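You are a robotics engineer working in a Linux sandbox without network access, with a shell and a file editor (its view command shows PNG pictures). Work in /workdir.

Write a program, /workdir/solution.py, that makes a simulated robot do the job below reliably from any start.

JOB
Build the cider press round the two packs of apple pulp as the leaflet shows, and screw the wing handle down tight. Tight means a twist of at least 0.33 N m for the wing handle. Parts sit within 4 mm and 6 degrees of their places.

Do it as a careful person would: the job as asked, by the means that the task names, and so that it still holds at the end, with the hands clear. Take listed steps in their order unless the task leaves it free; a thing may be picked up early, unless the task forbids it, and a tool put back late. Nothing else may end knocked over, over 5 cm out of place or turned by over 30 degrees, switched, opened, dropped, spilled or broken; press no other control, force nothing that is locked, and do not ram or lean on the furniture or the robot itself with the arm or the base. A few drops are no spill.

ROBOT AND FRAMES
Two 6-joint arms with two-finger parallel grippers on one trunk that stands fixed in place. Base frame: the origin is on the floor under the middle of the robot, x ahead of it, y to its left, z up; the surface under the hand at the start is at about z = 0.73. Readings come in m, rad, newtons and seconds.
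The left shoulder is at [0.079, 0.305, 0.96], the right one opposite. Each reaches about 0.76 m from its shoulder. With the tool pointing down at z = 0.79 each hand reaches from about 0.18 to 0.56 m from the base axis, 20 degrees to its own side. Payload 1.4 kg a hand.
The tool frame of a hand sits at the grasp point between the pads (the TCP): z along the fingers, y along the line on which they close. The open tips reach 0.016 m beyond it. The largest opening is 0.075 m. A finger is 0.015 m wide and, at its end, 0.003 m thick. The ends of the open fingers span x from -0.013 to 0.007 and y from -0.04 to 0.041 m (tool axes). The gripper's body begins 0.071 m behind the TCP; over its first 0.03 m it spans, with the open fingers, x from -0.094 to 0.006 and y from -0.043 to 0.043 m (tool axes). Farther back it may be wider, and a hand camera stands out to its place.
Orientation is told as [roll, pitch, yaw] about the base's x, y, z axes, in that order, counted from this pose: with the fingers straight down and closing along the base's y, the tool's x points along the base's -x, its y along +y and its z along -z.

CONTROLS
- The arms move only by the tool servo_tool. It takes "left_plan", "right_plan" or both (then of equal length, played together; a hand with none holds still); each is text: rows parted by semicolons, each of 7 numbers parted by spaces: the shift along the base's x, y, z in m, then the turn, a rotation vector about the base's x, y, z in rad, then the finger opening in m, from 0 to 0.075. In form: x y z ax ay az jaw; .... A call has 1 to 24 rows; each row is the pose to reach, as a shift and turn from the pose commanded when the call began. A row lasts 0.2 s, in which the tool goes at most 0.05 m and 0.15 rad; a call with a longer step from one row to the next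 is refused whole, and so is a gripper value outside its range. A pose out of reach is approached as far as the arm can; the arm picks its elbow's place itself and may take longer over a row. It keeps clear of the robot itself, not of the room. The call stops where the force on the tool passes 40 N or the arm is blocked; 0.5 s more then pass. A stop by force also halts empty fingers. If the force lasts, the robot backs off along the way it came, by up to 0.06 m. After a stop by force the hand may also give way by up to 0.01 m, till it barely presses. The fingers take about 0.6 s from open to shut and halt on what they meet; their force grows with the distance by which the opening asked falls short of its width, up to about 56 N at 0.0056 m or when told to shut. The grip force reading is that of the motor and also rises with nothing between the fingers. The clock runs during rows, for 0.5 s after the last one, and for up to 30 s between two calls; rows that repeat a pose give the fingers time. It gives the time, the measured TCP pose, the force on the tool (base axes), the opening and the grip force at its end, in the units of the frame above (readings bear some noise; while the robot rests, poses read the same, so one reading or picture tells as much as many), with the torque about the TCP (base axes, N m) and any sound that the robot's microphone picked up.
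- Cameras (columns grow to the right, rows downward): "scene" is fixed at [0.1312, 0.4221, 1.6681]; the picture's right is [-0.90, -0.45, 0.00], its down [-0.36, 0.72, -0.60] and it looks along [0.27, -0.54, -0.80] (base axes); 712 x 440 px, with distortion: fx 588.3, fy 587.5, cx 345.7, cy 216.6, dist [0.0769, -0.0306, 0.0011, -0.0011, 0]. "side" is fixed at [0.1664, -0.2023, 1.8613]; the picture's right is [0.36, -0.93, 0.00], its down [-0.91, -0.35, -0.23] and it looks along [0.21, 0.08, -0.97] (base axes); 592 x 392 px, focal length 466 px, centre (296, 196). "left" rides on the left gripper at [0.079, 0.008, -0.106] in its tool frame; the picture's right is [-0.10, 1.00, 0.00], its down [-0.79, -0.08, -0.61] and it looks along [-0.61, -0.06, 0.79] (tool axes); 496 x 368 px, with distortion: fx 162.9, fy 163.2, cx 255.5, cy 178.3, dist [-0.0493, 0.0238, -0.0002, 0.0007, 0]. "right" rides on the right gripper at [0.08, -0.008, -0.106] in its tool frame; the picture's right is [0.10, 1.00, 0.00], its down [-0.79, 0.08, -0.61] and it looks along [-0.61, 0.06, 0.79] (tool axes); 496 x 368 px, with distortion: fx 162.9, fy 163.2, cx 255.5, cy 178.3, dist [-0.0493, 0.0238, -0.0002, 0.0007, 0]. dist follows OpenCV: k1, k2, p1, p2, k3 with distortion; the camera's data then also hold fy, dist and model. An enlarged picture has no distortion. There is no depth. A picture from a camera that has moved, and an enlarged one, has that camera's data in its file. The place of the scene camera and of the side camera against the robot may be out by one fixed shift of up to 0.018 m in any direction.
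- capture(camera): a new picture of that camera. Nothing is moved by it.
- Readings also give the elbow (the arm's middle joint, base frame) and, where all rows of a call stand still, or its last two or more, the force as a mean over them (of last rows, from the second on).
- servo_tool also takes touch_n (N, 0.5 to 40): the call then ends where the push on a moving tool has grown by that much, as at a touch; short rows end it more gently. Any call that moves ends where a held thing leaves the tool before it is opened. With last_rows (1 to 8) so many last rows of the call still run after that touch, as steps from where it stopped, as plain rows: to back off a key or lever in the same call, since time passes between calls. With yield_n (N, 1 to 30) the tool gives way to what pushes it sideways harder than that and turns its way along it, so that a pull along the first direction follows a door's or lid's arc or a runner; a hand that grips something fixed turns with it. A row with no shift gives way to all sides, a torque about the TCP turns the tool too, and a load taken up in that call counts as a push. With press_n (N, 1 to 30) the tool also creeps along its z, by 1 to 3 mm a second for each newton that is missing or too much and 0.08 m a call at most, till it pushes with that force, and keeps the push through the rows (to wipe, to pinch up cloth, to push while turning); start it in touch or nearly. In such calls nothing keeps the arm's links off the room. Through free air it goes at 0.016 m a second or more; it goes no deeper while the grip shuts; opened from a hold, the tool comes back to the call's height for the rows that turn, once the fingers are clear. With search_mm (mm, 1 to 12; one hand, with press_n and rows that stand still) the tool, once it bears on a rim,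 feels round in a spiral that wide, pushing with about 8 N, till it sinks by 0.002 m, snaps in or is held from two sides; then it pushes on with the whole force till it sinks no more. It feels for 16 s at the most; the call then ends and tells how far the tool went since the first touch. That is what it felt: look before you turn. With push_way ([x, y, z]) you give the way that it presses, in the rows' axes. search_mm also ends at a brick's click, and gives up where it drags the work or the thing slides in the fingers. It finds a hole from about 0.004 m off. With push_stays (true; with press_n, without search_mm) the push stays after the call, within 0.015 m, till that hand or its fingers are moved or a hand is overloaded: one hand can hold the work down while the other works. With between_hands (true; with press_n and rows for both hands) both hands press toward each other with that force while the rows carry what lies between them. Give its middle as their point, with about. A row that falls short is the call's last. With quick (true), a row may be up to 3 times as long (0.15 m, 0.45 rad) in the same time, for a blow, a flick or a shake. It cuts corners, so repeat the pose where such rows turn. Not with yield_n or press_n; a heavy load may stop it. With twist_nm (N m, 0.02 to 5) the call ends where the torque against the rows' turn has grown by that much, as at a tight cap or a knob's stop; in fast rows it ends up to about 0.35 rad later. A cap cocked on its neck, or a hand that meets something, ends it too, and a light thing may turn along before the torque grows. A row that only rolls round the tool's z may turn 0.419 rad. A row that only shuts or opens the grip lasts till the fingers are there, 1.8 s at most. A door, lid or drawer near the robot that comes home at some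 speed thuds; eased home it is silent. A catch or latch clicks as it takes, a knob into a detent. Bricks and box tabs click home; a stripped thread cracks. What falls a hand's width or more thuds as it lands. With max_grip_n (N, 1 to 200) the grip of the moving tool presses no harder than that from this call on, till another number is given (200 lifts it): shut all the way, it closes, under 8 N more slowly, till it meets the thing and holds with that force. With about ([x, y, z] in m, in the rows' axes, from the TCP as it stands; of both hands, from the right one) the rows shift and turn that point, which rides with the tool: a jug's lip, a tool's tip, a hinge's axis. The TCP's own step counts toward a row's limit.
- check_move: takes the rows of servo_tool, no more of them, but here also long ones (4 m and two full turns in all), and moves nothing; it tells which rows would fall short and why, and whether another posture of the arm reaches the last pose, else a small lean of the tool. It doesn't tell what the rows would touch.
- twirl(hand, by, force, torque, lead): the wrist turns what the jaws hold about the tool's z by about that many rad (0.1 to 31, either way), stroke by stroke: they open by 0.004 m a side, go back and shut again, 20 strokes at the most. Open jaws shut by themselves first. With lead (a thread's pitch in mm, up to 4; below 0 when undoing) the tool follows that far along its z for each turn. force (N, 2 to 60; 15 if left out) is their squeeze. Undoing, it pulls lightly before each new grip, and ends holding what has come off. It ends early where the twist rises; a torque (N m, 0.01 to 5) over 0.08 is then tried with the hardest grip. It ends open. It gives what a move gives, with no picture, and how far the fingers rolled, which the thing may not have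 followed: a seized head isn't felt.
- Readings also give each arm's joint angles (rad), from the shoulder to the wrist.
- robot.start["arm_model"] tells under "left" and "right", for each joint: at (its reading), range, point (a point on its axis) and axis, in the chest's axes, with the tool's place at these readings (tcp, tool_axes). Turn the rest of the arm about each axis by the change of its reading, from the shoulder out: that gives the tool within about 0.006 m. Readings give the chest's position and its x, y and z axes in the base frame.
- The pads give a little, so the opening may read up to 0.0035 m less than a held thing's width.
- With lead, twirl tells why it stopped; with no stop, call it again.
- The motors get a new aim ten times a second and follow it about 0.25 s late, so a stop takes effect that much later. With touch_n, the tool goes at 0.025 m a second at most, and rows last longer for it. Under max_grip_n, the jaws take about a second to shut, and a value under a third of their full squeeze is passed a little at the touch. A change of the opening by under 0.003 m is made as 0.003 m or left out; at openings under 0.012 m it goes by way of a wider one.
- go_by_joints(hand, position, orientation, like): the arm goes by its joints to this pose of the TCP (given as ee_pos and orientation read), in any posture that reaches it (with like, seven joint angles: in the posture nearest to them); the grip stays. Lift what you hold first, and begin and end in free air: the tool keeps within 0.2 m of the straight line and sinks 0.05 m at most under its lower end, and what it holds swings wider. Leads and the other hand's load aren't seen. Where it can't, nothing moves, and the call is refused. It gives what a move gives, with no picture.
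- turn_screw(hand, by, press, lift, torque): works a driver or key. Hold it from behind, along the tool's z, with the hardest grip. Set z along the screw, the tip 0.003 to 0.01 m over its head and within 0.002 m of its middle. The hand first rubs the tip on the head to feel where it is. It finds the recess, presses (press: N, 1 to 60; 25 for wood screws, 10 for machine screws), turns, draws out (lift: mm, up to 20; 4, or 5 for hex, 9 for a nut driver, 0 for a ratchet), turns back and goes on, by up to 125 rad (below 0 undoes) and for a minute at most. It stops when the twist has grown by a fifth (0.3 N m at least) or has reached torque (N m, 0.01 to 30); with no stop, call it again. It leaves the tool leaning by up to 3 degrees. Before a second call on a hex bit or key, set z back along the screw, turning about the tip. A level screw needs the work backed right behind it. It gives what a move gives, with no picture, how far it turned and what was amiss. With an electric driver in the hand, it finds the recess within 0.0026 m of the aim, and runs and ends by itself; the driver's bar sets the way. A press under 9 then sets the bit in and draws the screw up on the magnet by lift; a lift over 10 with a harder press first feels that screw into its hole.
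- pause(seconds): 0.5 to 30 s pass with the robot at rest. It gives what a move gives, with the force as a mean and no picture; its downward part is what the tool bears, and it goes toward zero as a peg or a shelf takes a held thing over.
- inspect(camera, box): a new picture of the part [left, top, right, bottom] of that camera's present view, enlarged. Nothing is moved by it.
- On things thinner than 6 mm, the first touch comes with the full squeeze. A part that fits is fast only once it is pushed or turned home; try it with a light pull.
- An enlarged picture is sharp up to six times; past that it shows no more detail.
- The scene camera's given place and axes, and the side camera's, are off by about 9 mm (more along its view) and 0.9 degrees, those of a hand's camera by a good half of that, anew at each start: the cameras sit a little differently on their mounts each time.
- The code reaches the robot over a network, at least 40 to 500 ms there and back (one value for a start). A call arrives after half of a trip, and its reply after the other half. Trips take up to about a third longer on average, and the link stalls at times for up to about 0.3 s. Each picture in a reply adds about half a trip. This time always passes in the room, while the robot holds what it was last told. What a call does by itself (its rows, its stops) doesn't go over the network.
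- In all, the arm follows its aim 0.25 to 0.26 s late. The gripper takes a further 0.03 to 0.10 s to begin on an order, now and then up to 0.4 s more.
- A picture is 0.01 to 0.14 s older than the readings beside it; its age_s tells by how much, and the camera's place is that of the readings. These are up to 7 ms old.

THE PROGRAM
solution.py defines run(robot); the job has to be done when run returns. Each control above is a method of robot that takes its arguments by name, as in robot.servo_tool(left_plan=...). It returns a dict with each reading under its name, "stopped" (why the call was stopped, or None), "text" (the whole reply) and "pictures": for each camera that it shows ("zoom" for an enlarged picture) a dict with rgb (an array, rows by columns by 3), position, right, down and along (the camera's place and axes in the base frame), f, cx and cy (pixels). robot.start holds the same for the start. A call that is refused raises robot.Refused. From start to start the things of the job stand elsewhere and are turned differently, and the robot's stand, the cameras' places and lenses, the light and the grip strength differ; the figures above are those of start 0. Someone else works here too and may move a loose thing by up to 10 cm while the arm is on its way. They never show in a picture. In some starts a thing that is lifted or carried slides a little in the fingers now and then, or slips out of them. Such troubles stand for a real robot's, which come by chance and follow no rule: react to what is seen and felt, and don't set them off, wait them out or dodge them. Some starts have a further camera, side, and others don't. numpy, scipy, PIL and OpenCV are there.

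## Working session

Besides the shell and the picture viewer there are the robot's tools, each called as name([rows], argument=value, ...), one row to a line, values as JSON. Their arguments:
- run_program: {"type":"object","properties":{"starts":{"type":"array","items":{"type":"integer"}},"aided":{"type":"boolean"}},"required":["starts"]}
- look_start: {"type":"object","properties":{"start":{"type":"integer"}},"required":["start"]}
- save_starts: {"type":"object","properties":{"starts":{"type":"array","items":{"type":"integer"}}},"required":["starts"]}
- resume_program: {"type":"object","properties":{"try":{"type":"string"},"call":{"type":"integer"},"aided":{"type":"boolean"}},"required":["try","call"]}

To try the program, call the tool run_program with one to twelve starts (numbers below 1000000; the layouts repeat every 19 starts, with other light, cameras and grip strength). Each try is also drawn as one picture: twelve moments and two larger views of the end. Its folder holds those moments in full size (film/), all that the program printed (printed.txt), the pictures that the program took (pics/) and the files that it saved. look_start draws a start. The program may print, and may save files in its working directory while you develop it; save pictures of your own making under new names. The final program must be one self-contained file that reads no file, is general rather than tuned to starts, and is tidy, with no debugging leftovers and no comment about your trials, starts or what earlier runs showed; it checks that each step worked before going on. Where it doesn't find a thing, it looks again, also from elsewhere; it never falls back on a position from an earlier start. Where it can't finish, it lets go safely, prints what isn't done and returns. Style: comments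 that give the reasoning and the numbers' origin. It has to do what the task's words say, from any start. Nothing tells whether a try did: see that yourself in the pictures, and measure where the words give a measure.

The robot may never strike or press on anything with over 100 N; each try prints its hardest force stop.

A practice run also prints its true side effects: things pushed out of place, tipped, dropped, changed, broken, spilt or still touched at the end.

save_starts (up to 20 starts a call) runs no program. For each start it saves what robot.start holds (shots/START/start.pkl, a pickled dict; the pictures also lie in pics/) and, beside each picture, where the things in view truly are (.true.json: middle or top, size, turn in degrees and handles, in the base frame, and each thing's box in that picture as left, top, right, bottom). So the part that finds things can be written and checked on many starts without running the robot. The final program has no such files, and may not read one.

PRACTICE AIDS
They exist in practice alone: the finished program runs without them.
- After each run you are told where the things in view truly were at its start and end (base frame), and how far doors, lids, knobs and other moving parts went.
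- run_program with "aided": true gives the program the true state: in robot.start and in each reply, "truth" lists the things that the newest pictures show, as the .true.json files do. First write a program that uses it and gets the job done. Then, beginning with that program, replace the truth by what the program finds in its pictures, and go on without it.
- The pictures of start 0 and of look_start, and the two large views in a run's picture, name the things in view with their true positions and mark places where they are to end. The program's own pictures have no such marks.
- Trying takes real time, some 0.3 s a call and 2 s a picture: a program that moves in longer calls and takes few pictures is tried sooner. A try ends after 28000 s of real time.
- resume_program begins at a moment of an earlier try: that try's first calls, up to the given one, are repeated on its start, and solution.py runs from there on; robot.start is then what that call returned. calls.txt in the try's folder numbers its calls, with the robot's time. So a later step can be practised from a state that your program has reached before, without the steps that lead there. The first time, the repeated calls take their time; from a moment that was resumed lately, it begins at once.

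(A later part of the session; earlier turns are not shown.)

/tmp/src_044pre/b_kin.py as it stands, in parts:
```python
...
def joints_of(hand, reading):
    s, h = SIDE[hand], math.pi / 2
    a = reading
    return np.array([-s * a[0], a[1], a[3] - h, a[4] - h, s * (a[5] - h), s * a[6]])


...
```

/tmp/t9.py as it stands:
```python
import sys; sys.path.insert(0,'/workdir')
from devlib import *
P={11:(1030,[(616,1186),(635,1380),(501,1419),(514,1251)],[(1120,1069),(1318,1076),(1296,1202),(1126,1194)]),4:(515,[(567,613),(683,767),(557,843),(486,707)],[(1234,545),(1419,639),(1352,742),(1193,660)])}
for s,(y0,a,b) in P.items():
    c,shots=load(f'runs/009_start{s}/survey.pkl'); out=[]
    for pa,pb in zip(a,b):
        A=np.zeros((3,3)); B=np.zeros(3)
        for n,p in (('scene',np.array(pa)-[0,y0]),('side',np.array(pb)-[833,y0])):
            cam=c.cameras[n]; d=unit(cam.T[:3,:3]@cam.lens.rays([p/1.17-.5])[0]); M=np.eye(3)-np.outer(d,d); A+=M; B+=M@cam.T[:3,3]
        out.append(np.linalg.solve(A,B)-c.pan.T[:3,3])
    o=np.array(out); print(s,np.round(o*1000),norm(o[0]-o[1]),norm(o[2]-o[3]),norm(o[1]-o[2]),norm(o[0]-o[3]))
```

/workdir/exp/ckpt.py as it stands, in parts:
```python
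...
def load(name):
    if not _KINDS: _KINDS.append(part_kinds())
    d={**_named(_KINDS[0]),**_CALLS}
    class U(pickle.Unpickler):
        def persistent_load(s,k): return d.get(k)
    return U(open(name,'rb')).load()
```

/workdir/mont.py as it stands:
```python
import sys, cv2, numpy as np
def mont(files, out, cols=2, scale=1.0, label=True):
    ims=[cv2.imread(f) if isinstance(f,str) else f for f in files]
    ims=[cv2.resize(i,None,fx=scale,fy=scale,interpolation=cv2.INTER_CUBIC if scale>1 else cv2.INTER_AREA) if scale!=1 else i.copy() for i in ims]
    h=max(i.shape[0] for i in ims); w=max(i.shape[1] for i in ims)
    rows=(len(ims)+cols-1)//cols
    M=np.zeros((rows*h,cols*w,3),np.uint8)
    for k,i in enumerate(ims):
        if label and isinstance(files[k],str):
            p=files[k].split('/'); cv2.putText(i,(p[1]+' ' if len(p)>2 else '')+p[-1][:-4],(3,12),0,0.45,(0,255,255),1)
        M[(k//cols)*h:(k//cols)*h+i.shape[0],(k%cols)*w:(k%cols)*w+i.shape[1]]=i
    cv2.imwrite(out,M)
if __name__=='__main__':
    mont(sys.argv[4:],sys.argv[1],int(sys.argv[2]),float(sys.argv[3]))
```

```bash
cd /workdir && W=210 ./lg 045_start76 'TROUBLE|PLAN|SEATED|WING t' | cut -c1-200; cat dm/sh_0.txt dm/sh_1.txt | awk '{n=$2; sub(/.*_/,"",n); f=($0~/FAIL|FLOOR/); t[n]++; b[n]+=f} END{for(k in t) print k,b[k],t[k]}'; ps aux | grep s5.py | grep -v grep | wc -l
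```

```text
472 PLAN none stave [(array([0.616, 0.043, 0.759]), array([-0.01,  1.  ,  0.01]))]
472 PLAN push TROUBLE Shove right stave [0.616 0.043 0.759] [-0.01  1.    0.01] tool [ 0.53  0.   -0.85] by [-4.8 28.6  0. ] want [0.616 0.058 0.759] [-0.31  0.33 -2.15]
485 TROUBLE pushed to [0.616 0.057 0.761] [-0.03  1.   -0.02] off [-1.27 -1.63  0.45] 840.9
485 NOT SEATED, rests at [0.616 0.057 0.761] up [-0.03  1.   -0.02]
485 PLAN stave 67 right w11 z48: [0.61 0.04] e31 o22 d0 c3.2 > [0.38 0.08] e29 o22 d7 c1.7 REST fallen 8s
490 TROUBLE the right arm was stopped: stopped in row 6 (right hand): the force on the tool passed its held False gap 33.0 at [0.621 0.056 0.76 ] t 859.2
506 TROUBLE  rating 0.91 stave 5 [0.617 0.057 0.759] [-0.05 -1.    0.  ]
506 TROUBLE hunted stave moved [-3.7  0.9 -1.1] to [0.617 0.057 0.759] up [-0.05 -1.    0.  ] t 888.7
506 NOT SEATED, rests at [0.617 0.057 0.759] up [-0.05 -1.    0.  ]
506 PLAN stave 67 right w11 z65: [0.62 0.04] e30 o22 d0 c2.8 > [ 0.56 -0.  ] e59 o22 d1 c4.0 REST fallen 5s
515 TROUBLE the stave is not where it was held False gap 33.0 at [0.621 0.056 0.759] t 912.1
531 TROUBLE  rating 0.88 stave 5 [0.617 0.057 0.759] [-0.05 -1.    0.  ]
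531 TROUBLE hunted stave moved [-4.5  0.5  0.5] to [0.617 0.057 0.759] up [-0.05 -1.    0.  ] t 942.5
531 NOT SEATED, rests at [0.617 0.057 0.759] up [-0.05 -1.    0.  ]
531 PLAN stave 67 right w11 z65: [0.62 0.04] e30 o22 d0 c3.7 > [ 0.56 -0.  ] e59 o22 d1 c3.9 REST fallen 5s
540 TROUBLE the right arm was stopped: stopped in row 3 (right hand): the force on the tool passed its held False gap 33.0 at [0.617 0.057 0.759] t 968.0
555 TROUBLE  rating 0.78 stave 5 [0.617 0.057 0.759] [-0.08 -1.   -0.  ]
568 TROUBLE  rating 0.94 stave 10 [0.616 0.057 0.759] [-0.01 -1.   -0.  ]
568 TROUBLE hunted stave moved [-0.8  0.2 -0.1] to [0.616 0.057 0.759] up [-0.01  1.    0.  ] t 1022.5
568 NOT SEATED, rests at [0.616 0.057 0.759] up [-0.01  1.    0.  ]
568 PLAN none stave [(array([0.616, 0.057, 0.759]), array([-0.01,  1.  ,  0.  ]))]
568 PLAN push TROUBLE Shove left stave [0.616 0.057 0.759] [-0.01  1.    0.  ] tool [ 0.26 -0.46 -0.85] by [ -7.2 -73.7   0. ] want [ 0.614 -0.003  0.759] [-0.18  0.68  3.44]
602 TROUBLE  rating 0.86 stave 5 [0.62  0.019 0.759] [ 0.02 -1.    0.  ]
602 TROUBLE hunted stave moved [10.5 -7.2 -3.8] to [0.62  0.019 0.759] up [ 0.02 -1.    0.  ] t 1092.3
602 TROUBLE over: found anew moved [ 6.1 22.2  0.4] up [ 0.02 -1.    0.  ]
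602 TROUBLE pushed to [0.62  0.019 0.759] [ 0.02 -1.    0.  ] off [  6.79 178.91   0.03] 1092.3
602 NOT SEATED, rests at [0.62  0.019 0.759] up [ 0.02 -1.    0.  ]
602 PLAN none stave [(array([0.62 , 0.019, 0.759]), array([ 0.02, -1.  ,  0.  ]))]
602 PLAN push TROUBLE Shove right stave [0.62  0.019 0.759] [ 0.02 -1.    0.  ] tool [ 0.46  0.26 -0.85] by [-4.  28.7  0. ] want [0.62  0.034 0.759] [ 0.04  0.96 -2.56]
616 TROUBLE pushed to [0.621 0.032 0.76 ] [ 0.03 -1.   -0.03] off [-1.83 -1.35  2.  ] 1125.7
616 NOT SEATED, rests at [0.621 0.032 0.76 ] up [ 0.03 -1.   -0.03]
616 PLAN none stave [(array([0.621, 0.032, 0.76 ]), array([ 0.03, -1.  , -0.03]))]
616 PLAN push TROUBLE Shove left stave [0.621 0.032 0.76 ] [ 0.03 -1.   -0.03] tool [ 0.46 -0.26 -0.85] by [ -12.8 -133.4    0. ] want [ 0.611 -0.088  0.751] [1.79 1.4  1.51]
634 TROUBLE pushed to [ 0.611 -0.089  0.756] [ 0.   -0.99  0.11] off [ 6.16 -0.54  2.81] 1161.6
634 NOT SEATED, rests at [ 0.611 -0.089  0.756] up [ 0.   -0.99  0.11]
634 PLAN none stave [(array([ 0.611, -0.089,  0.756]), array([ 0.  , -0.99,  0.11]))]
634 PLAN push TROUBLE Shove left stave [ 0.611 -0.089  0.756] [ 0.   -0.99  0.11] tool [ 0.35 -0.61 -0.71] by [-83.5 -30.9   0. ] want [ 0.573 -0.102  0.751] [-5.72 -3.12 64.35]
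669 TROUBLE  rating 0.99 stave 5 [ 0.601 -0.092  0.74 ] [1.   0.06 0.08]
669 TROUBLE hunted stave moved [ 27.8   9.5 -10.7] to [ 0.601 -0.092  0.74 ] up [1.   0.06 0.08] t 1225.8
669 TROUBLE over: found anew moved [ 27.8   9.5 -10.7] up [1.   0.06 0.08]
669 TROUBLE pushed to [ 0.601 -0.092  0.74 ] [1.   0.06 0.08] off [ 69.29 -65.2  -32.15] 1225.8
669 NOT SEATED, rests at [ 0.601 -0.092  0.74 ] up [1.   0.06 0.08]
669 PLAN stave 67 left w42 z105: [ 0.58 -0.05] e54 o12 d0 c1.4 > [ 0.37 -0.02] e39 o22 d0 c3.0 REST fallen 5s
702 NOT SEATED, rests at [ 0.381 -0.012  0.796] up [ 0. -0.  1.]
702 PLAN stave 67 right w11 z106: [ 0.38 -0.02] e44 o22 d0 c0.0 > [ 0.54 -0.17] e44 o22 d5 c0.4 SEAT  2s
737 SEATED stave [ 0.1  0.2 -0.2] [ 0.15 -0.16  0.17] t 1341.5
737 PLAN hoop 0 right w5 z32: [ 0.57 -0.42] e67 o22 d0 c0.6 > [ 0.52 -0.16] e67 o22 d5 c0.3 SEAT  1s
772 SEATED hoop [-1.4 -0.3  0. ] [ 0.26  0.21 -0.46] t 1389.9
772 PLAN plate 0 right w59 z33: [ 0.45 -0.45] e35 o15 d0 c0.0 > [ 0.55 -0.23] e37 o15 d12 c0.7 SEAT  1s
800 SEATED plate [-1.6  0.4 -0.2] [0.05 0.06 0.71] t 1426.2
800 PLAN plate 180 right w15 z33: [ 0.46 -0.59] e87 o22 d0 c0.0 > [ 0.5  -0.21] e89 o22 d7 c0.7 SEAT  2s
829 SEATED plate [-0.1 -0.8 -0.6] [0.14 0.38 0.26] t 1470.0
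829 PLAN block 0 right w36 z15: [ 0.59 -0.59] e52 o22 d0 c0.5 > [ 0.53 -0.23] e52 o22 d1 c0.1 SEAT  0s
858 SEATED block [ 0.8  0.6 -0.8] [-0.63  0.12  0.28] t 1511.8
858 PLAN collar 0 right w38 z12: [ 0.34 -0.62] e46 o22 d0 c0.1 > [ 0.53 -0.23] e67 o22 d1 c0.1 SEAT  3s
886 SEATED collar [-0.9  0.5 -0.1] [-0.25 -0.16  0.21] t 1554.0
886 PLAN wing 0 right w30 z22: [ 0.38 -0.48] e38 o22 d0 c0.0 > [ 0.53 -0.23] e37 o22 d0 c0.0 SEAT  8s
897 TROUBLE the right arm was stopped: stopped in row 7 (right hand): the held thing left the tool; th held True gap 0.0 at [ 0.513 -0.477  0.853] t 1579.8
911 TROUBLE  rating 0.98 wing 5 [ 0.47  -0.484  0.753] [0.03 0.   1.  ]
911 TROUBLE hunted wing moved [ -42.7   -6.5 -100.1] to [ 0.47  -0.484  0.753] up [0.03 0.   1.  ] t 1600.5
911 NOT SEATED, rests at [ 0.47  -0.484  0.753] up [0.03 0.   1.  ]
911 PLAN wing 0 right w30 z22: [ 0.47 -0.48] e60 o22 d0 c0.0 > [ 0.53 -0.23] e59 o22 d0 c0.0 SEAT  7s
944 SEATED wing [ 0.4  0.5 -0.4] [-0.04  0.22 30.95] t 1665.6
1016 WING tight True
pack 18 44
stave 11 32
0
```

```bash
cd /workdir && export OMP_NUM_THREADS=1; for k in 0 1; do ids=$(grep FAIL dm/r_new$k.txt | grep -vE 'stave|pack' | awk '{print $1}'); (nohup python3 dm/s5.py new $ids > dm/sh_o$k.txt 2>&1 &); done; grep -E '^(48[5-9]|49[0-2]|53[1-9]|54[01]) ' runs/045_start76/log.txt | cut -c1-330; grep -nE '^ *(489|490|491|539|540|541)\b' runs/045_start76/calls.txt | cut -c1-400
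```

```text
485   see 485 scene stave q0.71 n16 s0 [ 0.1  1.  -0.5] [-0.16  0.17 -0.09] 
485 TROUBLE pushed to [0.616 0.057 0.761] [-0.03  1.   -0.02] off [-1.27 -1.63  0.45] 840.9
485 NOT SEATED, rests at [0.616 0.057 0.761] up [-0.03  1.   -0.02]
485 PLAN stave 67 right w11 z48: [0.61 0.04] e31 o22 d0 c3.2 > [0.38 0.08] e29 o22 d7 c1.7 REST fallen 8s
488   see 488 right stave q0.56 n15 s17 [-8.6 -2.4 -0.6] [-0.88  1.7   0.56] 
489    >> servo_tool stopped in row 6 (right hand): the force on the tool passed its limit at 40 N (the readings are from after the stop); the commanded pose is now the measured one ['stops so far: 1, the hardest at 40 N', 'stopped in row 6 (right hand): the force on the tool passed its limit at 40 N (the readings are from after
490    >> go_by_joints None ['stops so far: 1, the hardest at 40 N']
490 TROUBLE the right arm was stopped: stopped in row 6 (right hand): the force on the tool passed its held False gap 33.0 at [0.621 0.056 0.76 ] t 859.2
491    >> servo_tool None ['stops so far: 1, the hardest at 40 N']
492    >> servo_tool None ['stops so far: 1, the hardest at 40 N']
531   see 522 left pan q0.61 n69 s2 [-0.  -0.8 -0.2] [-0.06 -0.02 -0.06] 
531   see 522 left rack q0.74 n199 s1 [-0.2  0.4  0.6] [ 0.04 -0.02  0.02] 
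531   see 523 scene pan q0.65 n112 s1 [ 0.2 -0.1 -0.2] [ 0.04 -0.05 -0.01] 
531   see 523 scene board q0.76 n10 s0 [ 0. -0. -0.] [-0.    0.01  0.05] 
531   see 523 scene rack q0.77 n220 s0 [-0.  -0.  -0.2] [-0.01  0.03 -0.01] 
531   see 524 side pan q0.72 n45 s0 [ 0.  -0.1 -0.1] [ 0.   -0.    0.01] 
531   see 524 side rack q0.75 n218 s1 [ 0.2  0.2 -0.4] [-0.01 -0.01 -0.03] 
531   see 528 left pan q0.78 n18 s0 [ 0.  -0.1  0. ] [-0.01  0.    0.01] 
531   see 528 left rack q0.75 n191 s1 [0.1 0.  0.1] [0.12 0.05 0.02] 
531   see 531 left pan q0.64 n88 s1 [-0.1 -0.5 -0.5] [-0.02 -0.02 -0.04] 
531   see 531 left rack q0.73 n223 s0 [-0.1  0.1  0.4] [-0.02 -0.02  0.01] 
531 TROUBLE  rating 0.88 stave 5 [0.617 0.057 0.759] [-0.05 -1.    0.  ]
531 TROUBLE hunted stave moved [-4.5  0.5  0.5] to [0.617 0.057 0.759] up [-0.05 -1.    0.  ] t 942.5
531 NOT SEATED, rests at [0.617 0.057 0.759] up [-0.05 -1.    0.  ]
531 PLAN stave 67 right w11 z65: [0.62 0.04] e30 o22 d0 c3.7 > [ 0.56 -0.  ] e59 o22 d1 c3.9 REST fallen 5s
532    >> servo_tool None ['stops so far: 1, the hardest at 40 N']
533    >> servo_tool None ['stops so far: 1, the hardest at 40 N']
534   see 534 right stave q0.37 n20 s1 [ 2.2  0.3 -0.2] [-0.12 -0.82  0.22] BAD
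535   see 535 left stave q0.53 n22 s1 [-0.4  0.2  0.5] [ 0.11 -0.29 -0.41] 
536   see 536 side stave q0.53 n11 s3 [ 0.8 -0.5 -0.5] [-0.26 -0.19 -0.22] 
537    >> servo_tool None ['stops so far: 1, the hardest at 40 N']
538    >> servo_tool None ['stops so far: 1, the hardest at 40 N']
539    >> servo_tool stopped in row 3 (right hand): the force on the tool passed its limit at 40 N (the readings are from after the stop); the commanded pose is now the measured one ['stops so far: 2, the hardest at 40 N', 'stopped in row 3 (right hand): the force on the tool passed its limit at 40 N (the readings are from after
540    >> go_by_joints None ['stops so far: 2, the hardest at 40 N']
540 TROUBLE the right arm was stopped: stopped in row 3 (right hand): the force on the tool passed its held False gap 33.0 at [0.617 0.057 0.759] t 968.0
541    >> servo_tool None ['stops so far: 2, the hardest at 40 N']
489:489 858.3 s servo_tool
490:490 859.2 s go_by_joints
491:491 861.2 s servo_tool
539:539 967.1 s servo_tool
540:540 968.0 s go_by_joints
541:541 969.8 s servo_tool
```

```bash
cd /workdir && ls runs/045_start76/ov | awk -F_ '$1>=505 && $1<=545' | tr '\n' ' '; ls runs/045_start76; grep -hE 'FAIL|FLOOR' dm/sh_?.txt | grep stave | cut -c1-130
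```

```text
calls.txt
ck472.pkl
ck737.pkl
ck772.pkl
ck800.pkl
ck829.pkl
ck858.pkl
ck886.pkl
ck944.pkl
ck996.pkl
film
film.png
log.txt
ov
pics
printed.txt
rec.pkl
solution.py
55 76_345_stave [ 0.653 -0.203  0.736] up [1. 0. 0.] table | FAIL stuck after 1 33s
62 76_379_stave [0.7   0.037 0.74 ] up [-1.   -0.02 -0.07] table | FAIL after 6 34s
958 86_170_stave [ 0.629 -0.365  0.762] up [ 0.88  0.08 -0.47] table | FAIL stuck after 5 72s
297 79_196_stave [0.654 0.033 0.777] up [-0.62  0.    0.78] table | FAIL after 6 60s
651 84_247_stave [ 0.595 -0.111  0.75 ] up [0.61 0.8  0.  ] table | FAIL after 6 100s
666 84_287_stave [ 0.638 -0.125  0.76 ] up [ 0.9  -0.06 -0.43] table | FAIL stuck after 1 29s
674 84_370_stave [ 0.619 -0.11   0.736] up [ 1. -0.  0.] table | FAIL stuck after 1 34s
677 84_370_stave [ 0.655 -0.177  0.736] up [-1. -0.  0.] table | FAIL stuck after 0 16s
969 86_206_stave [ 0.606 -0.27   0.815] up [-0.35  0.    0.94] pan r64 | FAIL after 6 63s
1107 87_131_stave [ 0.65  -0.038  0.78 ] up [ 0.96  0.06 -0.27] pan r106 | FAIL stuck after 0 10s
1135 87_228_stave [0.663 0.065 0.736] up [-1.  0.  0.] table | FAIL after 6 30s
```

```bash
cd /workdir && cat > /tmp/q9.py <<'EOF'
from devlib import *
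R=pickle.load(open('runs/045_start76/rec.pkl','rb'))
print(type(R), len(R))
items=R if isinstance(R,list) else list(R.values())
x=items[0]; print(type(x), list(x.keys())[:20] if isinstance(x,dict) else [type(y) for y in x])
EOF
python3 /tmp/q9.py; sed -n 1,200p exp/dev.py | grep -n -iE 'rec|def ' | head -30; cat src/b_kin.py
```

```text
<class 'tuple'> 3
2:np.set_printoptions(precision=4,suppress=True,linewidth=200)
4:def log(*a):
5:    print('%3d'%REC.n,*a,file=_LOG,flush=True)
6:def mm(v): return np.round(np.asarray(v)*1000,1)
7:def dg(v): return np.round(np.asarray(v)/DEG,2)
8:class Rec:
9:    def __init__(s,robot):
10:        s.r=robot; s.start=robot.start; s.Refused=robot.Refused; s.n=0; s.f=open('rec.pkl','wb'); s.dump('start',{},robot.start); s.last=robot.start; s.truth=robot.start.get('truth')
11:    def dump(s,name,k,r):
14:    def __getattr__(s,name):
15:        def f(**k):
27:def _flush():
33:def shoot(self,camera,pts=None):
35:    if s: s.n=REC.n; _canvas(s)
37:def _canvas(s):
46:def _fit_init(self,view,outline,X0,*a):
50:def track(self,shot,thing,*a,**k):
59:def true_things(s):
65:def run(robot):
66:    global REC
67:    REC=Rec(robot); s=int(os.getcwd().split('start')[-1].split('_')[0])
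68:    try: main(REC,s)


# ---------------------------------------------------------------- kinematics
# Link lengths from robot.start["arm_model"], turned back to the posture with an
# upright upper arm and the tool straight down. Joint angles are counted from
# that posture and have the same sense on both arms: swivel, shoulder, elbow,
# wrist pitch, wrist yaw, roll.
SWIVEL_X, SWIVEL_Y, SHOULDER_OUT, SHOULDER_Z = 0.06, 0.3, 0.02, 0.96
UPPER, FORE, FORE_UP = 0.264, 0.245, 0.06
WRIST, TOOL_LEN, TOOL_OFF = 0.074, 0.1663, 0.044
FORE_LEN, FORE_ANGLE = math.hypot(FORE, FORE_UP), math.atan2(FORE_UP, FORE)
Q_LOW = np.array([-2.58, -1.535, -1.32, -3.106, -1.535, -2.059])
Q_HIGH = np.array([2.58, 2.059, 1.483, -0.035, 1.535, 2.059])
JOINT_AXES = [2, 1, 1, 1, 0, 2]
LINKS = [(SHOULDER_OUT, 0, 0), (0, 0, UPPER), (FORE, 0, FORE_UP), (0, 0, -WRIST), (0, 0, 0), (-TOOL_OFF, 0, -TOOL_LEN)]
SIDE = {"left": 1, "right": -1}


def joints_of(hand, reading):
    s, h = SIDE[hand], math.pi / 2
    a = reading
    return np.array([-s * a[0], a[1], a[3] - h, a[4] - h, s * (a[5] - h), s * a[6]])


def links(hand, q):
    """Frames [..., 7, 4, 4] of the six joints, each after its turn, and of the tool."""
    q = np.asarray(q, float)
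    T = pose(None, [SWIVEL_X, SIDE[hand] * SWIVEL_Y, SHOULDER_Z])
    frames = []
    for n, (k, link) in enumerate(zip(JOINT_AXES, LINKS)):
        i, j = (k + 1) % 3, (k + 2) % 3
        turn = np.tile(np.eye(4), q.shape[:-1] + (1, 1))
        turn[..., i, i] = turn[..., j, j] = np.cos(q[..., n])
        turn[..., j, i], turn[..., i, j] = np.sin(q[..., n]), -np.sin(q[..., n])
        frames.append(T @ turn)
        T = frames[-1] @ pose(None, link)
    return np.stack(frames + [T @ pose(TOOL_DOWN)], -3)


def fk(hand, q):
    return links(hand, q)[..., 6, :, :]


def joint_twists(hand, q):
    """The twist (base frame, about its origin) of the tool for a unit turn of each joint, as columns."""
    frames = links(hand, q)
    axes = frames[np.arange(6), :3, JOINT_AXES]
    return np.c_[np.cross(frames[:6, :3, 3], axes), axes].T


def ik(hand, T, bias=np.zeros(6)):
    """Joint angles (elbow up) for tool poses T[..., 4, 4], and the reserve of each.

    The reserve is the smallest distance to a joint's limit or to the stretched
    elbow, in rad; it is negative for a pose out of reach. The limits hold for
    the motors' readings, which are short of the true angles by `bias`.
    """
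    x, z, p = T[..., :3, 0], T[..., :3, 2], T[..., :3, 3]
    w = p - TOOL_OFF * x - TOOL_LEN * z
    dx, dy = w[..., 0] - SWIVEL_X, w[..., 1] - SIDE[hand] * SWIVEL_Y
    swivel = np.arctan2(dy, dx)
    c, s = np.cos(swivel), np.sin(swivel)
    zu, zv = c * z[..., 0] + s * z[..., 1], c * z[..., 1] - s * z[..., 0]
    pitch = np.arctan2(-zu, -z[..., 2])
    yaw = np.arcsin(np.clip(zv, -1, 1))
    u = np.hypot(dx, dy) - SHOULDER_OUT + WRIST * np.sin(pitch)
    h = w[..., 2] - SHOULDER_Z + WRIST * np.cos(pitch)
    span = np.hypot(u, h)
    bend = np.arccos(np.clip((span ** 2 - UPPER ** 2 - FORE_LEN ** 2) / (2 * UPPER * FORE_LEN), -1, 1))
    shoulder = np.arctan2(u, h) - np.arctan2(FORE_LEN * np.sin(bend), UPPER + FORE_LEN * np.cos(bend))
    elbow = bend - (math.pi / 2 - FORE_ANGLE)
    xu, xv = c * x[..., 0] + s * x[..., 1], c * x[..., 1] - s * x[..., 0]
    ahead = np.cos(pitch) * xu - np.sin(pitch) * x[..., 2]
    above = np.sin(pitch) * xu + np.cos(pitch) * x[..., 2]
    roll = np.arctan2(-(np.cos(yaw) * xv + np.sin(yaw) * above), -ahead)
    q = np.stack([swivel, shoulder, elbow, pitch - shoulder - elbow, yaw, roll], -1)
    reserve = np.minimum(q - bias - Q_LOW, Q_HIGH - q + bias).min(-1)
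    reserve = np.minimum(reserve, bend - bias[2] - 0.25 - 10 * np.maximum(span - UPPER - FORE_LEN, 0))
    # With the wrist near the swivel's axis the joints wander.
    return q, np.minimum(reserve, 4 * (np.hypot(dx, dy) - 0.09))Traceback (most recent call last):
  File "/tmp/q9.py", line 4, in <module>
    items=R if isinstance(R,list) else list(R.values())
                                            ^^^^^^^^
AttributeError: 'tuple' object has no attribute 'values'
```

```bash
cd /workdir && sed -n 8,26p exp/dev.py; cat > /tmp/q9.py <<'EOF'
from devlib import *
f=open('runs/045_start76/rec.pkl','rb'); n=472; 
while True:
    try: name,k,r=pickle.load(f)
    except EOFError: break
    if name!='start': n+=1
    if n in (486,487,489,490,491,532,533,537,538,539,540,541) :
        h='right'
        print(n,name,'rows',len(k.get(h+'_plan','').split(';')),'pos',np.round(r[h+'_ee_pos'],3),'ori',np.round(r[h+'_orientation'],2),'F',r[h+'_wrist_force'],'T',r[h+'_wrist_torque'],'q',np.round(joints_of(h,r[h+'_joint angles']),2))
        if r.get('stopped'): print(k[h+'_plan'][:600]); print(r['text'][:500])
EOF
python3 /tmp/q9.py
```

```text
class Rec:
    def __init__(s,robot):
        s.r=robot; s.start=robot.start; s.Refused=robot.Refused; s.n=0; s.f=open('rec.pkl','wb'); s.dump('start',{},robot.start); s.last=robot.start; s.truth=robot.start.get('truth')
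    def dump(s,name,k,r):
        r=dict(r); r['pictures']={c:{**p,'rgb':cv2.imencode('.png',p['rgb'])[1]} for c,p in r.get('pictures',{}).items()}
        pickle.dump((name,k,r),s.f); s.f.flush()
    def __getattr__(s,name):
        def f(**k):
            r=getattr(s.r,name)(**k); s.n+=1; s.dump(name,k,r); s.truth=r.get('truth',s.truth)
            extra=[l for l in r['text'].split('\n') if l and not l.startswith(('left_','right_','time_s','chest','picture','left joints allow','right joints allow'))]
            if name not in('capture','inspect','check_move'):
                s.last=r
                if r['stopped'] or extra: log('   >>',name,r['stopped'],extra)
            return r
        return f
# ---- checkpoints: the whole object graph, with code objects and shapes by name
exec(open('/workdir/exp/ckpt.py').read())
# ---- overlays
_OV={}
486 servo_tool rows 2 pos [ 0.601 -0.004  0.904] ori [ 0.56 -0.25 -1.08] F [-2.2, -1.8, 1.0] T [0.03, -0.04, -0.01] q [ 0.49  0.97 -0.74 -0.79 -0.21 -1.44]
487 servo_tool rows 21 pos [0.614 0.049 0.844] ori [-0.3  -1.08  1.8 ] F [-2.8, -0.3, 0.7] T [0.02, -0.02, -0.02] q [ 0.39  1.3  -0.99 -1.08  0.9   0.84]
489 servo_tool rows 6 pos [0.603 0.049 0.817] ori [-0.23 -1.14  1.82] F [0.4, -0.8, -4.0] T [0.05, 0.09, 0.03] q [ 0.38  1.4  -1.06 -1.04  1.01  0.89]
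0.00089 -0.00053 -0.00496 0.00197 0.00353 0.00501 0.03300; 0.00267 -0.00159 -0.01489 0.00590 0.01060 0.01502 0.03300; 0.00328 -0.00342 -0.02484 0.00953 0.01641 0.02415 0.03300; 0.00358 -0.00433 -0.02982 0.01134 0.01931 0.02871 0.03300; 0.00358 -0.00433 -0.02982 0.01134 0.01931 0.02871 0.03300; 0.00358 -0.00433 -0.02982 0.01134 0.01931 0.02871 0.03300
time_s: 858.3
left_ee_pos: [0.434, 0.4109, 1.1224]
left_orientation: [-0.437, 0.75, 1.855]
left_wrist_force: [0.4, 0.4, -0.3]
left_mean force: [0.29, 0.82, -0.04]
left_wrist_torque: [-0.02, -0.01, 0.0]
left_finger_gap: 0.075
left_grasp_force: 0.2
left_joint angles: [-0.688, 0.255, 0.0, 1.319, 1.351, 0.745, 1.438]
left_elbow: [0.1269, 0.355, 1.215]
right_ee_pos: [0.603, 0.0488, 0.8169]
right_orientation: [-0.229, -1.142, 1.815]
right_wrist_force: [0.4, -0.8, -4.0]
right_mean force: [-36.8, -13.61
490 go_by_joints rows 1 pos [0.604 0.048 0.816] ori [-0.22 -1.14  1.81] F [11.4, 3.8, -1.9] T [-0.07, 0.09, -0.04] q [ 0.38  1.4  -1.07 -1.03  1.01  0.89]
491 servo_tool rows 6 pos [0.561 0.046 0.899] ori [-0.16 -1.14  1.76] F [13.6, 3.3, -2.4] T [0.02, 0.01, 0.04] q [ 0.4   1.02 -0.64 -1.08  1.    0.85]
532 servo_tool rows 24 pos [0.574 0.043 0.97 ] ori [-0.26 -1.1   1.77] F [-9.0, -3.2, -2.3] T [0.01, 0.02, -0.04] q [ 0.41  0.96 -0.81 -0.92  0.9   0.8 ]
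533 servo_tool rows 6 pos [0.617 0.05  0.85 ] ori [-0.36 -1.09  1.88] F [-10.3, -3.3, 1.7] T [-0.01, -0.04, -0.03] q [ 0.39  1.32 -1.04 -1.06  0.92  0.87]
537 servo_tool rows 5 pos [0.614 0.048 0.814] ori [-0.29 -1.1   1.82] F [-4.4, -1.8, -1.3] T [0.0, -0.03, 0.0] q [ 0.39  1.4  -1.05 -1.08  0.94  0.87]
538 servo_tool rows 3 pos [0.612 0.046 0.814] ori [-0.25 -1.09  1.79] F [-15.8, -6.4, -0.1] T [0.02, -0.05, 0.01] q [ 0.38  1.4  -1.07 -1.05  0.94  0.87]
539 servo_tool rows 3 pos [0.607 0.047 0.806] ori [-0.19 -1.09  1.74] F [10.4, 4.1, -2.2] T [-0.06, 0.08, -0.01] q [ 0.39  1.42 -1.08 -1.03  0.95  0.87]
0.00075 0.00135 -0.00122 0.00287 -0.00798 0.00221 0.03300; 0.00075 0.00135 -0.00122 0.00287 -0.00798 0.00221 0.03300; 0.00075 0.00135 -0.00122 0.00287 -0.00798 0.00221 0.03300
time_s: 967.1
left_ee_pos: [0.4265, 0.2689, 1.077]
left_orientation: [-0.091, 0.7, 1.857]
left_wrist_force: [-0.2, 0.2, 0.1]
left_mean force: [-1.22, -0.38, -0.3]
left_wrist_torque: [-0.03, -0.03, 0.03]
left_finger_gap: 0.075
left_grasp_force: 0.1
left_joint angles: [-0.307, 0.19, 0.0, 1.503, 1.347, 0.873, 1.62]
left_elbow: [0.1271, 0.3211, 1.2189]
right_ee_pos: [0.6067, 0.0472, 0.8059]
right_orientation: [-0.194, -1.094, 1.742]
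right_wrist_force: [10.4, 4.1, -2.2]
right_mean force: [-42.64, -15
540 go_by_joints rows 1 pos [0.61  0.047 0.813] ori [-0.23 -1.1   1.78] F [7.8, 2.6, -0.5] T [-0.03, 0.11, -0.02] q [ 0.38  1.4  -1.08 -1.04  0.95  0.87]
541 servo_tool rows 6 pos [0.567 0.046 0.893] ori [-0.14 -1.09  1.7 ] F [12.9, 3.9, -0.3] T [-0.04, 0.1, 0.05] q [ 0.41  1.03 -0.67 -1.06  0.94  0.84]
```

```bash
cd /workdir && sleep 500; cat dm/sh_o?.txt | sort -t_ -k3 | cut -c1-130;  ps aux | grep s5.py | grep -v grep | wc -l; grep -hE 'FAIL|FLOOR' dm/sh_?.txt | grep pack | cut -c1-130
```

```text
738 84_589_block [ 0.527 -0.247  0.899] up [-0.    0.84  0.54] pan r44 | FAIL after 6 55s
737 84_589_block [ 0.546 -0.301  0.787] up [-0.  0.  1.] pan r101 | FAIL after 6 53s
1069 86_630_block [ 0.549 -0.294  0.901] up [-0.05  0.69 -0.73] pan r45 | 1 legs 0.3 after 2 16s
736 84_589_block [ 0.552 -0.352  0.748] up [-0.02  0.33 -0.95] table | 1 legs 2.0 after 1 6s
1229 87_628_block [ 0.557 -0.072  0.902] up [-0.03  0.64 -0.77] pan r45 | 1 legs 1.5 after 1 9s
228 77_551_block [ 0.582 -0.1    0.742] up [-0.  0.  1.] table | 1 legs 0.4 after 1 5s
1384 80_787_block [ 0.599 -0.108  0.742] up [-0. -0.  1.] table | 1 legs 1.2 after 1 7s
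399 79_515_block [0.497 0.018 0.902] up [0. 0. 1.] pan r29 | 2 legs 3.4 after 4 22s
917 85_713_collar [ 0.449 -0.     0.737] up [ 0. -0.  1.] table | 1 legs 1.2 after 1 26s
759 84_622_collar [ 0.505 -0.165  0.881] up [ 0.06 -0.43 -0.9 ] pan r42 | FAIL stuck after 1 35s
197 77_429_hoop [ 0.447 -0.229  0.758] up [ 0.32 -0.06 -0.95] board | FAIL stuck after 0 9s
546 83_425_hoop [ 0.512 -0.072  0.754] up [-0.    0.05 -1.  ] board | FAIL stuck after 0 7s
1026 86_426_hoop [ 0.528 -0.462  0.758] up [ 0. -0. -1.] board | FAIL stuck after 0 8s
1497 81_438_hoop [ 0.554 -0.202  0.754] up [ 0.   -0.06 -1.  ] board | FAIL stuck after 0 9s
366 79_419_hoop [ 0.57  -0.147  0.754] up [ 0.02  0.05 -1.  ] board | FAIL stuck after 0 11s
706 84_467_hoop [ 0.572 -0.423  0.758] up [ 0.02 -0.   -1.  ] board | FAIL stuck after 0 7s
867 85_389_hoop [ 0.597 -0.084  0.754] up [ 0.   -0.05 -1.  ] board | FAIL stuck after 0 10s
1357 80_631_hoop [ 0.62  -0.178  0.754] up [ 0.    0.06 -1.  ] board | FAIL stuck after 0 10s
216 77_490_plate [ 0.309 -0.098  0.745] up [-0.84  0.   -0.54] table | FAIL after 6 25s
727 84_556_plate [ 0.429 -0.321  0.751] up [ 0.52  0.   -0.86] table | FAIL after 6 28s
1516 81_502_plate [ 0.457 -0.178  0.752] up [-0.77  0.17 -0.62] board | FAIL after 6 31s
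376 79_450_plate [ 0.492 -0.107  0.75 ] up [-0.9  -0.28 -0.34] table | FAIL after 6 27s
205 77_458_plate [ 0.558 -0.111  0.745] up [-0.84 -0.   -0.54] table | FAIL after 6 28s
875 85_419_plate [ 0.592 -0.035  0.746] up [-0.85 -0.01 -0.53] table | FAIL stuck after 1 7s
1038 86_460_plate [ 0.676 -0.305  0.768] up [ 0.63 -0.55 -0.56] table | FAIL stuck after 1 9s
377 79_450_plate [0.514 0.041 0.884] up [-0.54 -0.53 -0.65] pan r35 | FAIL after 6 28s
556 83_458_plate [0.586 0.017 0.748] up [ 0.84  0.   -0.54] table | FAIL stuck after 1 9s
557 83_458_plate [0.612 0.061 0.749] up [ 0. -0.  1.] table | FAIL stuck after 3 21s
427 79_573_wing [ 0.394 -0.139  0.752] up [-0. -0. -1.] board | FAIL stuck after 0 7s
1086 86_691_wing [ 0.408 -0.356  0.749] up [-0.29 -0.06 -0.96] table | FAIL stuck after 0 7s
1247 87_691_wing [ 0.489 -0.224  0.752] up [ 0. -0. -1.] board | FAIL stuck after 0 6s
925 85_747_wing [ 0.491 -0.011  0.745] up [-0. -0.  1.] table | FAIL stuck after 0 6s
259 77_614_wing [0.358 0.117 0.745] up [ 0.  0. -1.] table | FAIL stuck after 0 9s
928 85_747_wing [0.508 0.074 0.881] up [-0.    0.04  1.  ] pan r36 | FAIL stuck after 0 5s
0
88 76_57_pack [ 0.62  -0.086  0.754] up [-0.99 -0.13  0.1 ] table | FAIL after 6 65s
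238 77_56_pack [ 0.315 -0.141  0.75 ] up [ 1.  0. -0.] table | FAIL after 6 46s
262 78_58_pack [0.447 0.048 0.749] up [-0.99 -0.14  0.  ] table | FAIL after 6 62s
585 83_56_pack [0.45  0.294 0.755] up [-0.86  0.51  0.04] table | FAIL after 6 86s
587 83_56_pack [0.526 0.285 0.775] up [-0.76 -0.6   0.23] table | FAIL after 6 125s
618 83_90_pack [0.315 0.038 0.75 ] up [-0.99  0.12  0.  ] table | FAIL after 6 140s
748 84_59_pack [ 0.673 -0.338  0.771] up [-0.81 -0.15  0.56] table | FAIL after 6 45s
894 85_56_pack [0.38  0.252 0.755] up [0.99 0.03 0.11] table | FAIL after 6 41s
931 85_96_pack [0.341 0.447 0.757] up [ 0.99  0.07 -0.1 ] table | FAIL after 6 22s
933 85_96_pack [0.362 0.177 0.771] up [ 0.83 -0.   -0.56] table | FAIL after 6 51s
1216 87_58_pack [0.647 0.1   0.75 ] up [-1.    0.09  0.  ] table | FAIL stuck after 5 56s
1219 87_58_pack [ 0.596 -0.008  0.809] up [ 0.88 -0.09  0.47] pan r56 | FAIL after 6 107s
1562 81_93_pack [0.336 0.266 0.757] up [ 0.99 -0.1  -0.05] table | FAIL after 6 22s
1566 81_93_pack [0.446 0.18  0.752] up [-0.94  0.33  0.  ] table | FAIL after 6 67s
239 77_56_pack [ 0.343 -0.187  0.77 ] up [ 0.88 -0.04  0.48] table | FAIL after 6 43s
448 82_54_pack [0.603 0.212 0.808] up [ 0.89 -0.08  0.45] pan r56 | FAIL stuck after 1 39s
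613 83_90_pack [0.313 0.26  0.749] up [-0.99 -0.14 -0.  ] table | FAIL after 6 130s
1046 86_58_pack [ 0.563 -0.034  0.754] up [-0.99  0.06  0.12] table | FAIL after 6 156s
```

```bash
cd /workdir && export OMP_NUM_THREADS=1 && python3 dm/tv.py new 618 613 1566 1046 894 931 933 1562 587
```

```text
(no output)
```

View /tmp/top.png

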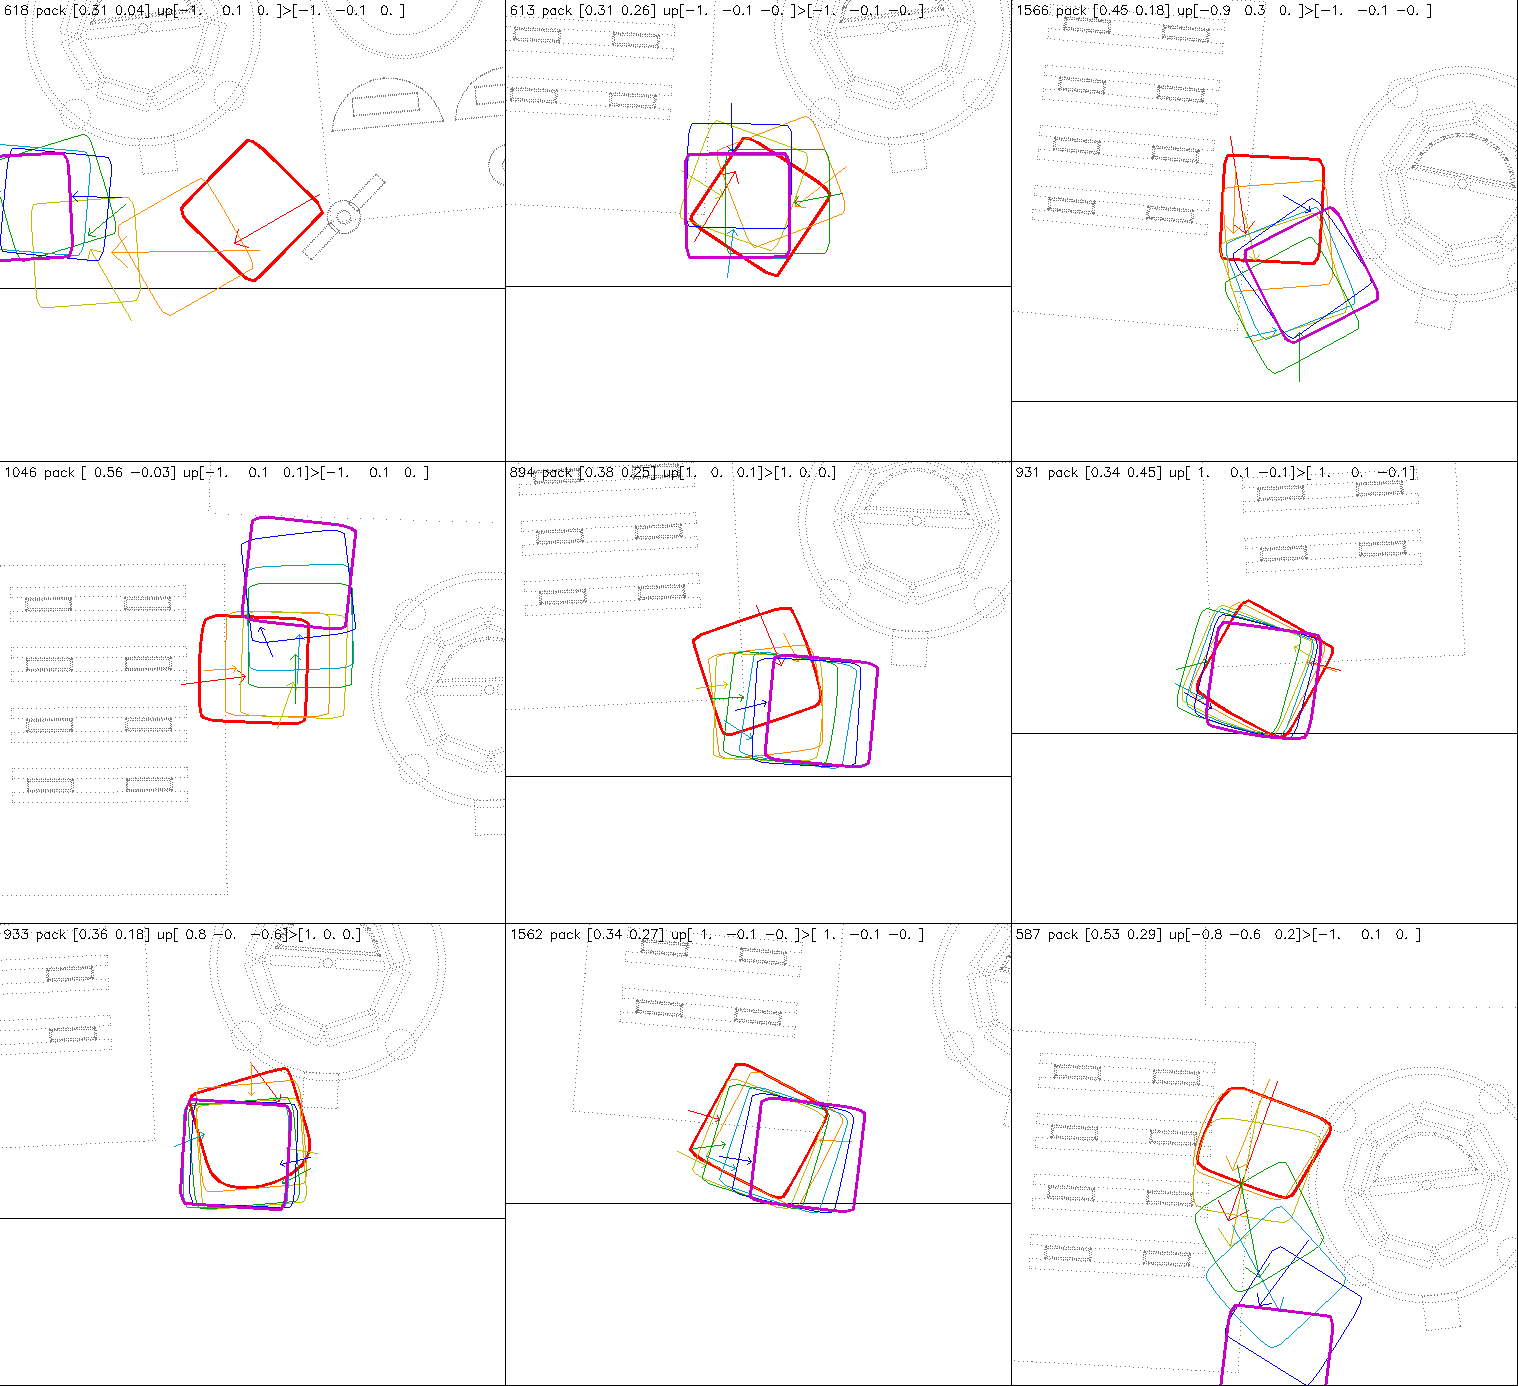

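```bash
cd /workdir; head -30 exp/t10.py exp/t9.py | cut -c1-200; ls runs | head -60 | tr '\n' ' '
```

```text
==> exp/t10.py <==
_W=[]
def _step(r,arm,*a):
    if _W:
        w,way,R=_W[0]; c=w.cell; E=way.edge; tip=apply(inv(E)@arm.T,way.tip(R))
        log('push tip',mm(tip),'aim-read',mm(gap(arm.reading,arm.aim)[0]@E[:3,:3]),'F',np.round(arm.force@E[:3,:3],1))
        if way.square and PICS:
            _W.append(0)
            if len(_W)%2==0:
                for n in PICS: c.shoot(c.cameras[n],patch(way.pivot-0.008*UP-0.02*E[:3,0],0.08,0.06,0.1))
wrap_method(Arm,'move',after=_step)
_br2=best_righting
def best_righting(cell,pack):
    way,arm,R=r=_br2(cell,pack); _W[:]=[(WW,way,R)]; log('nominal',[list(mm(apply(inv(way.edge)@T,way.spot))[::2]) for T in way.poses[::2]]); return r
wrap_method(Worker,'withdraw',before=lambda *a:_W.clear())
PICS=[]
def main(robot,s):
    global WW
    w,steps=begin(robot); c=w.cell; WW=w
    pack=[t for t in c.things if on_flat_side(t)][0]
    for _ in range(3):
        if not on_flat_side(pack): break
        if _br(c,pack)[0].square: checkpoint(w,steps); last=True
        else: last=False
        pack=w.whereabouts(w.stand_up(pack)); log('TROUBLE? pack',np.round(pack.middle,3),np.round(pack.T[2,:3],2))
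        if last: break
    print('up',np.round(pack.T[2,:3],2))

==> exp/t9.py <==
def main(robot,s):
    c=Cell(robot); arm=c.arms['left']
    arm.line(shifted(arm.T,[0.05,-0.05,0.0]))
    def gbj():
        e=Rotation.from_matrix(arm.aim[:3,:3]@TOOL_DOWN.T).as_euler('xyz')
        r=robot.go_by_joints(hand='left',position=[float(v) for v in arm.aim[:3,3]],orientation=[float(v) for v in e],like=[float(v) for v in REC.last['left_joint angles']])
        arm.read(r); print(r['text'][:600] if REC.n<4 else r['time_s'])
    def show(tag): print(tag,[f(v) for f,v in zip((mm,dg),gap(arm.aim,arm.reading))])
    show('before'); gbj(); show('after gbj')
    arm.line(shifted(arm.T,[0.03,0.0,0.03])); show('moved')
    arm.line(shifted(arm.T,[-0.03,0.0,-0.03])); show('moved back')
    arm.aim=shifted(arm.aim,[0.005,0.005,0]); show('offset')
    gbj(); show('after gbj')
    arm.line(shifted(arm.T,[0.03,0.0,0.03])); show('moved')
    arm.line(shifted(arm.T,[-0.03,0.0,-0.03])); show('moved back')
002_start0 004_start2 005_start2 006_start18 007_start2 008_start2 009_start0 009_start11 009_start4 010_start4 011_start4 012_start0 012_start10 012_start13 012_start17 012_start4 012_start7 013_start13 013_start7 014_start22 014_start7 015_start22 015_start7 016_start0 016_start1 016_start2 016_start7 018_start3 019_start0 019_start1 019_start2 019_start4 019_start5 019_start6 019_start7 019_start8 019_start9 020_start10 020_start11 020_start12 020_start13 020_start14 020_start15 020_start16 020_start17 020_start18 021_start6 022_start1 023_start1 024_start1 024_start9 025_start9 026_start9 027_start20 027_start21 027_start24 027_start25 027_start27 027_start28 027_start29 
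```

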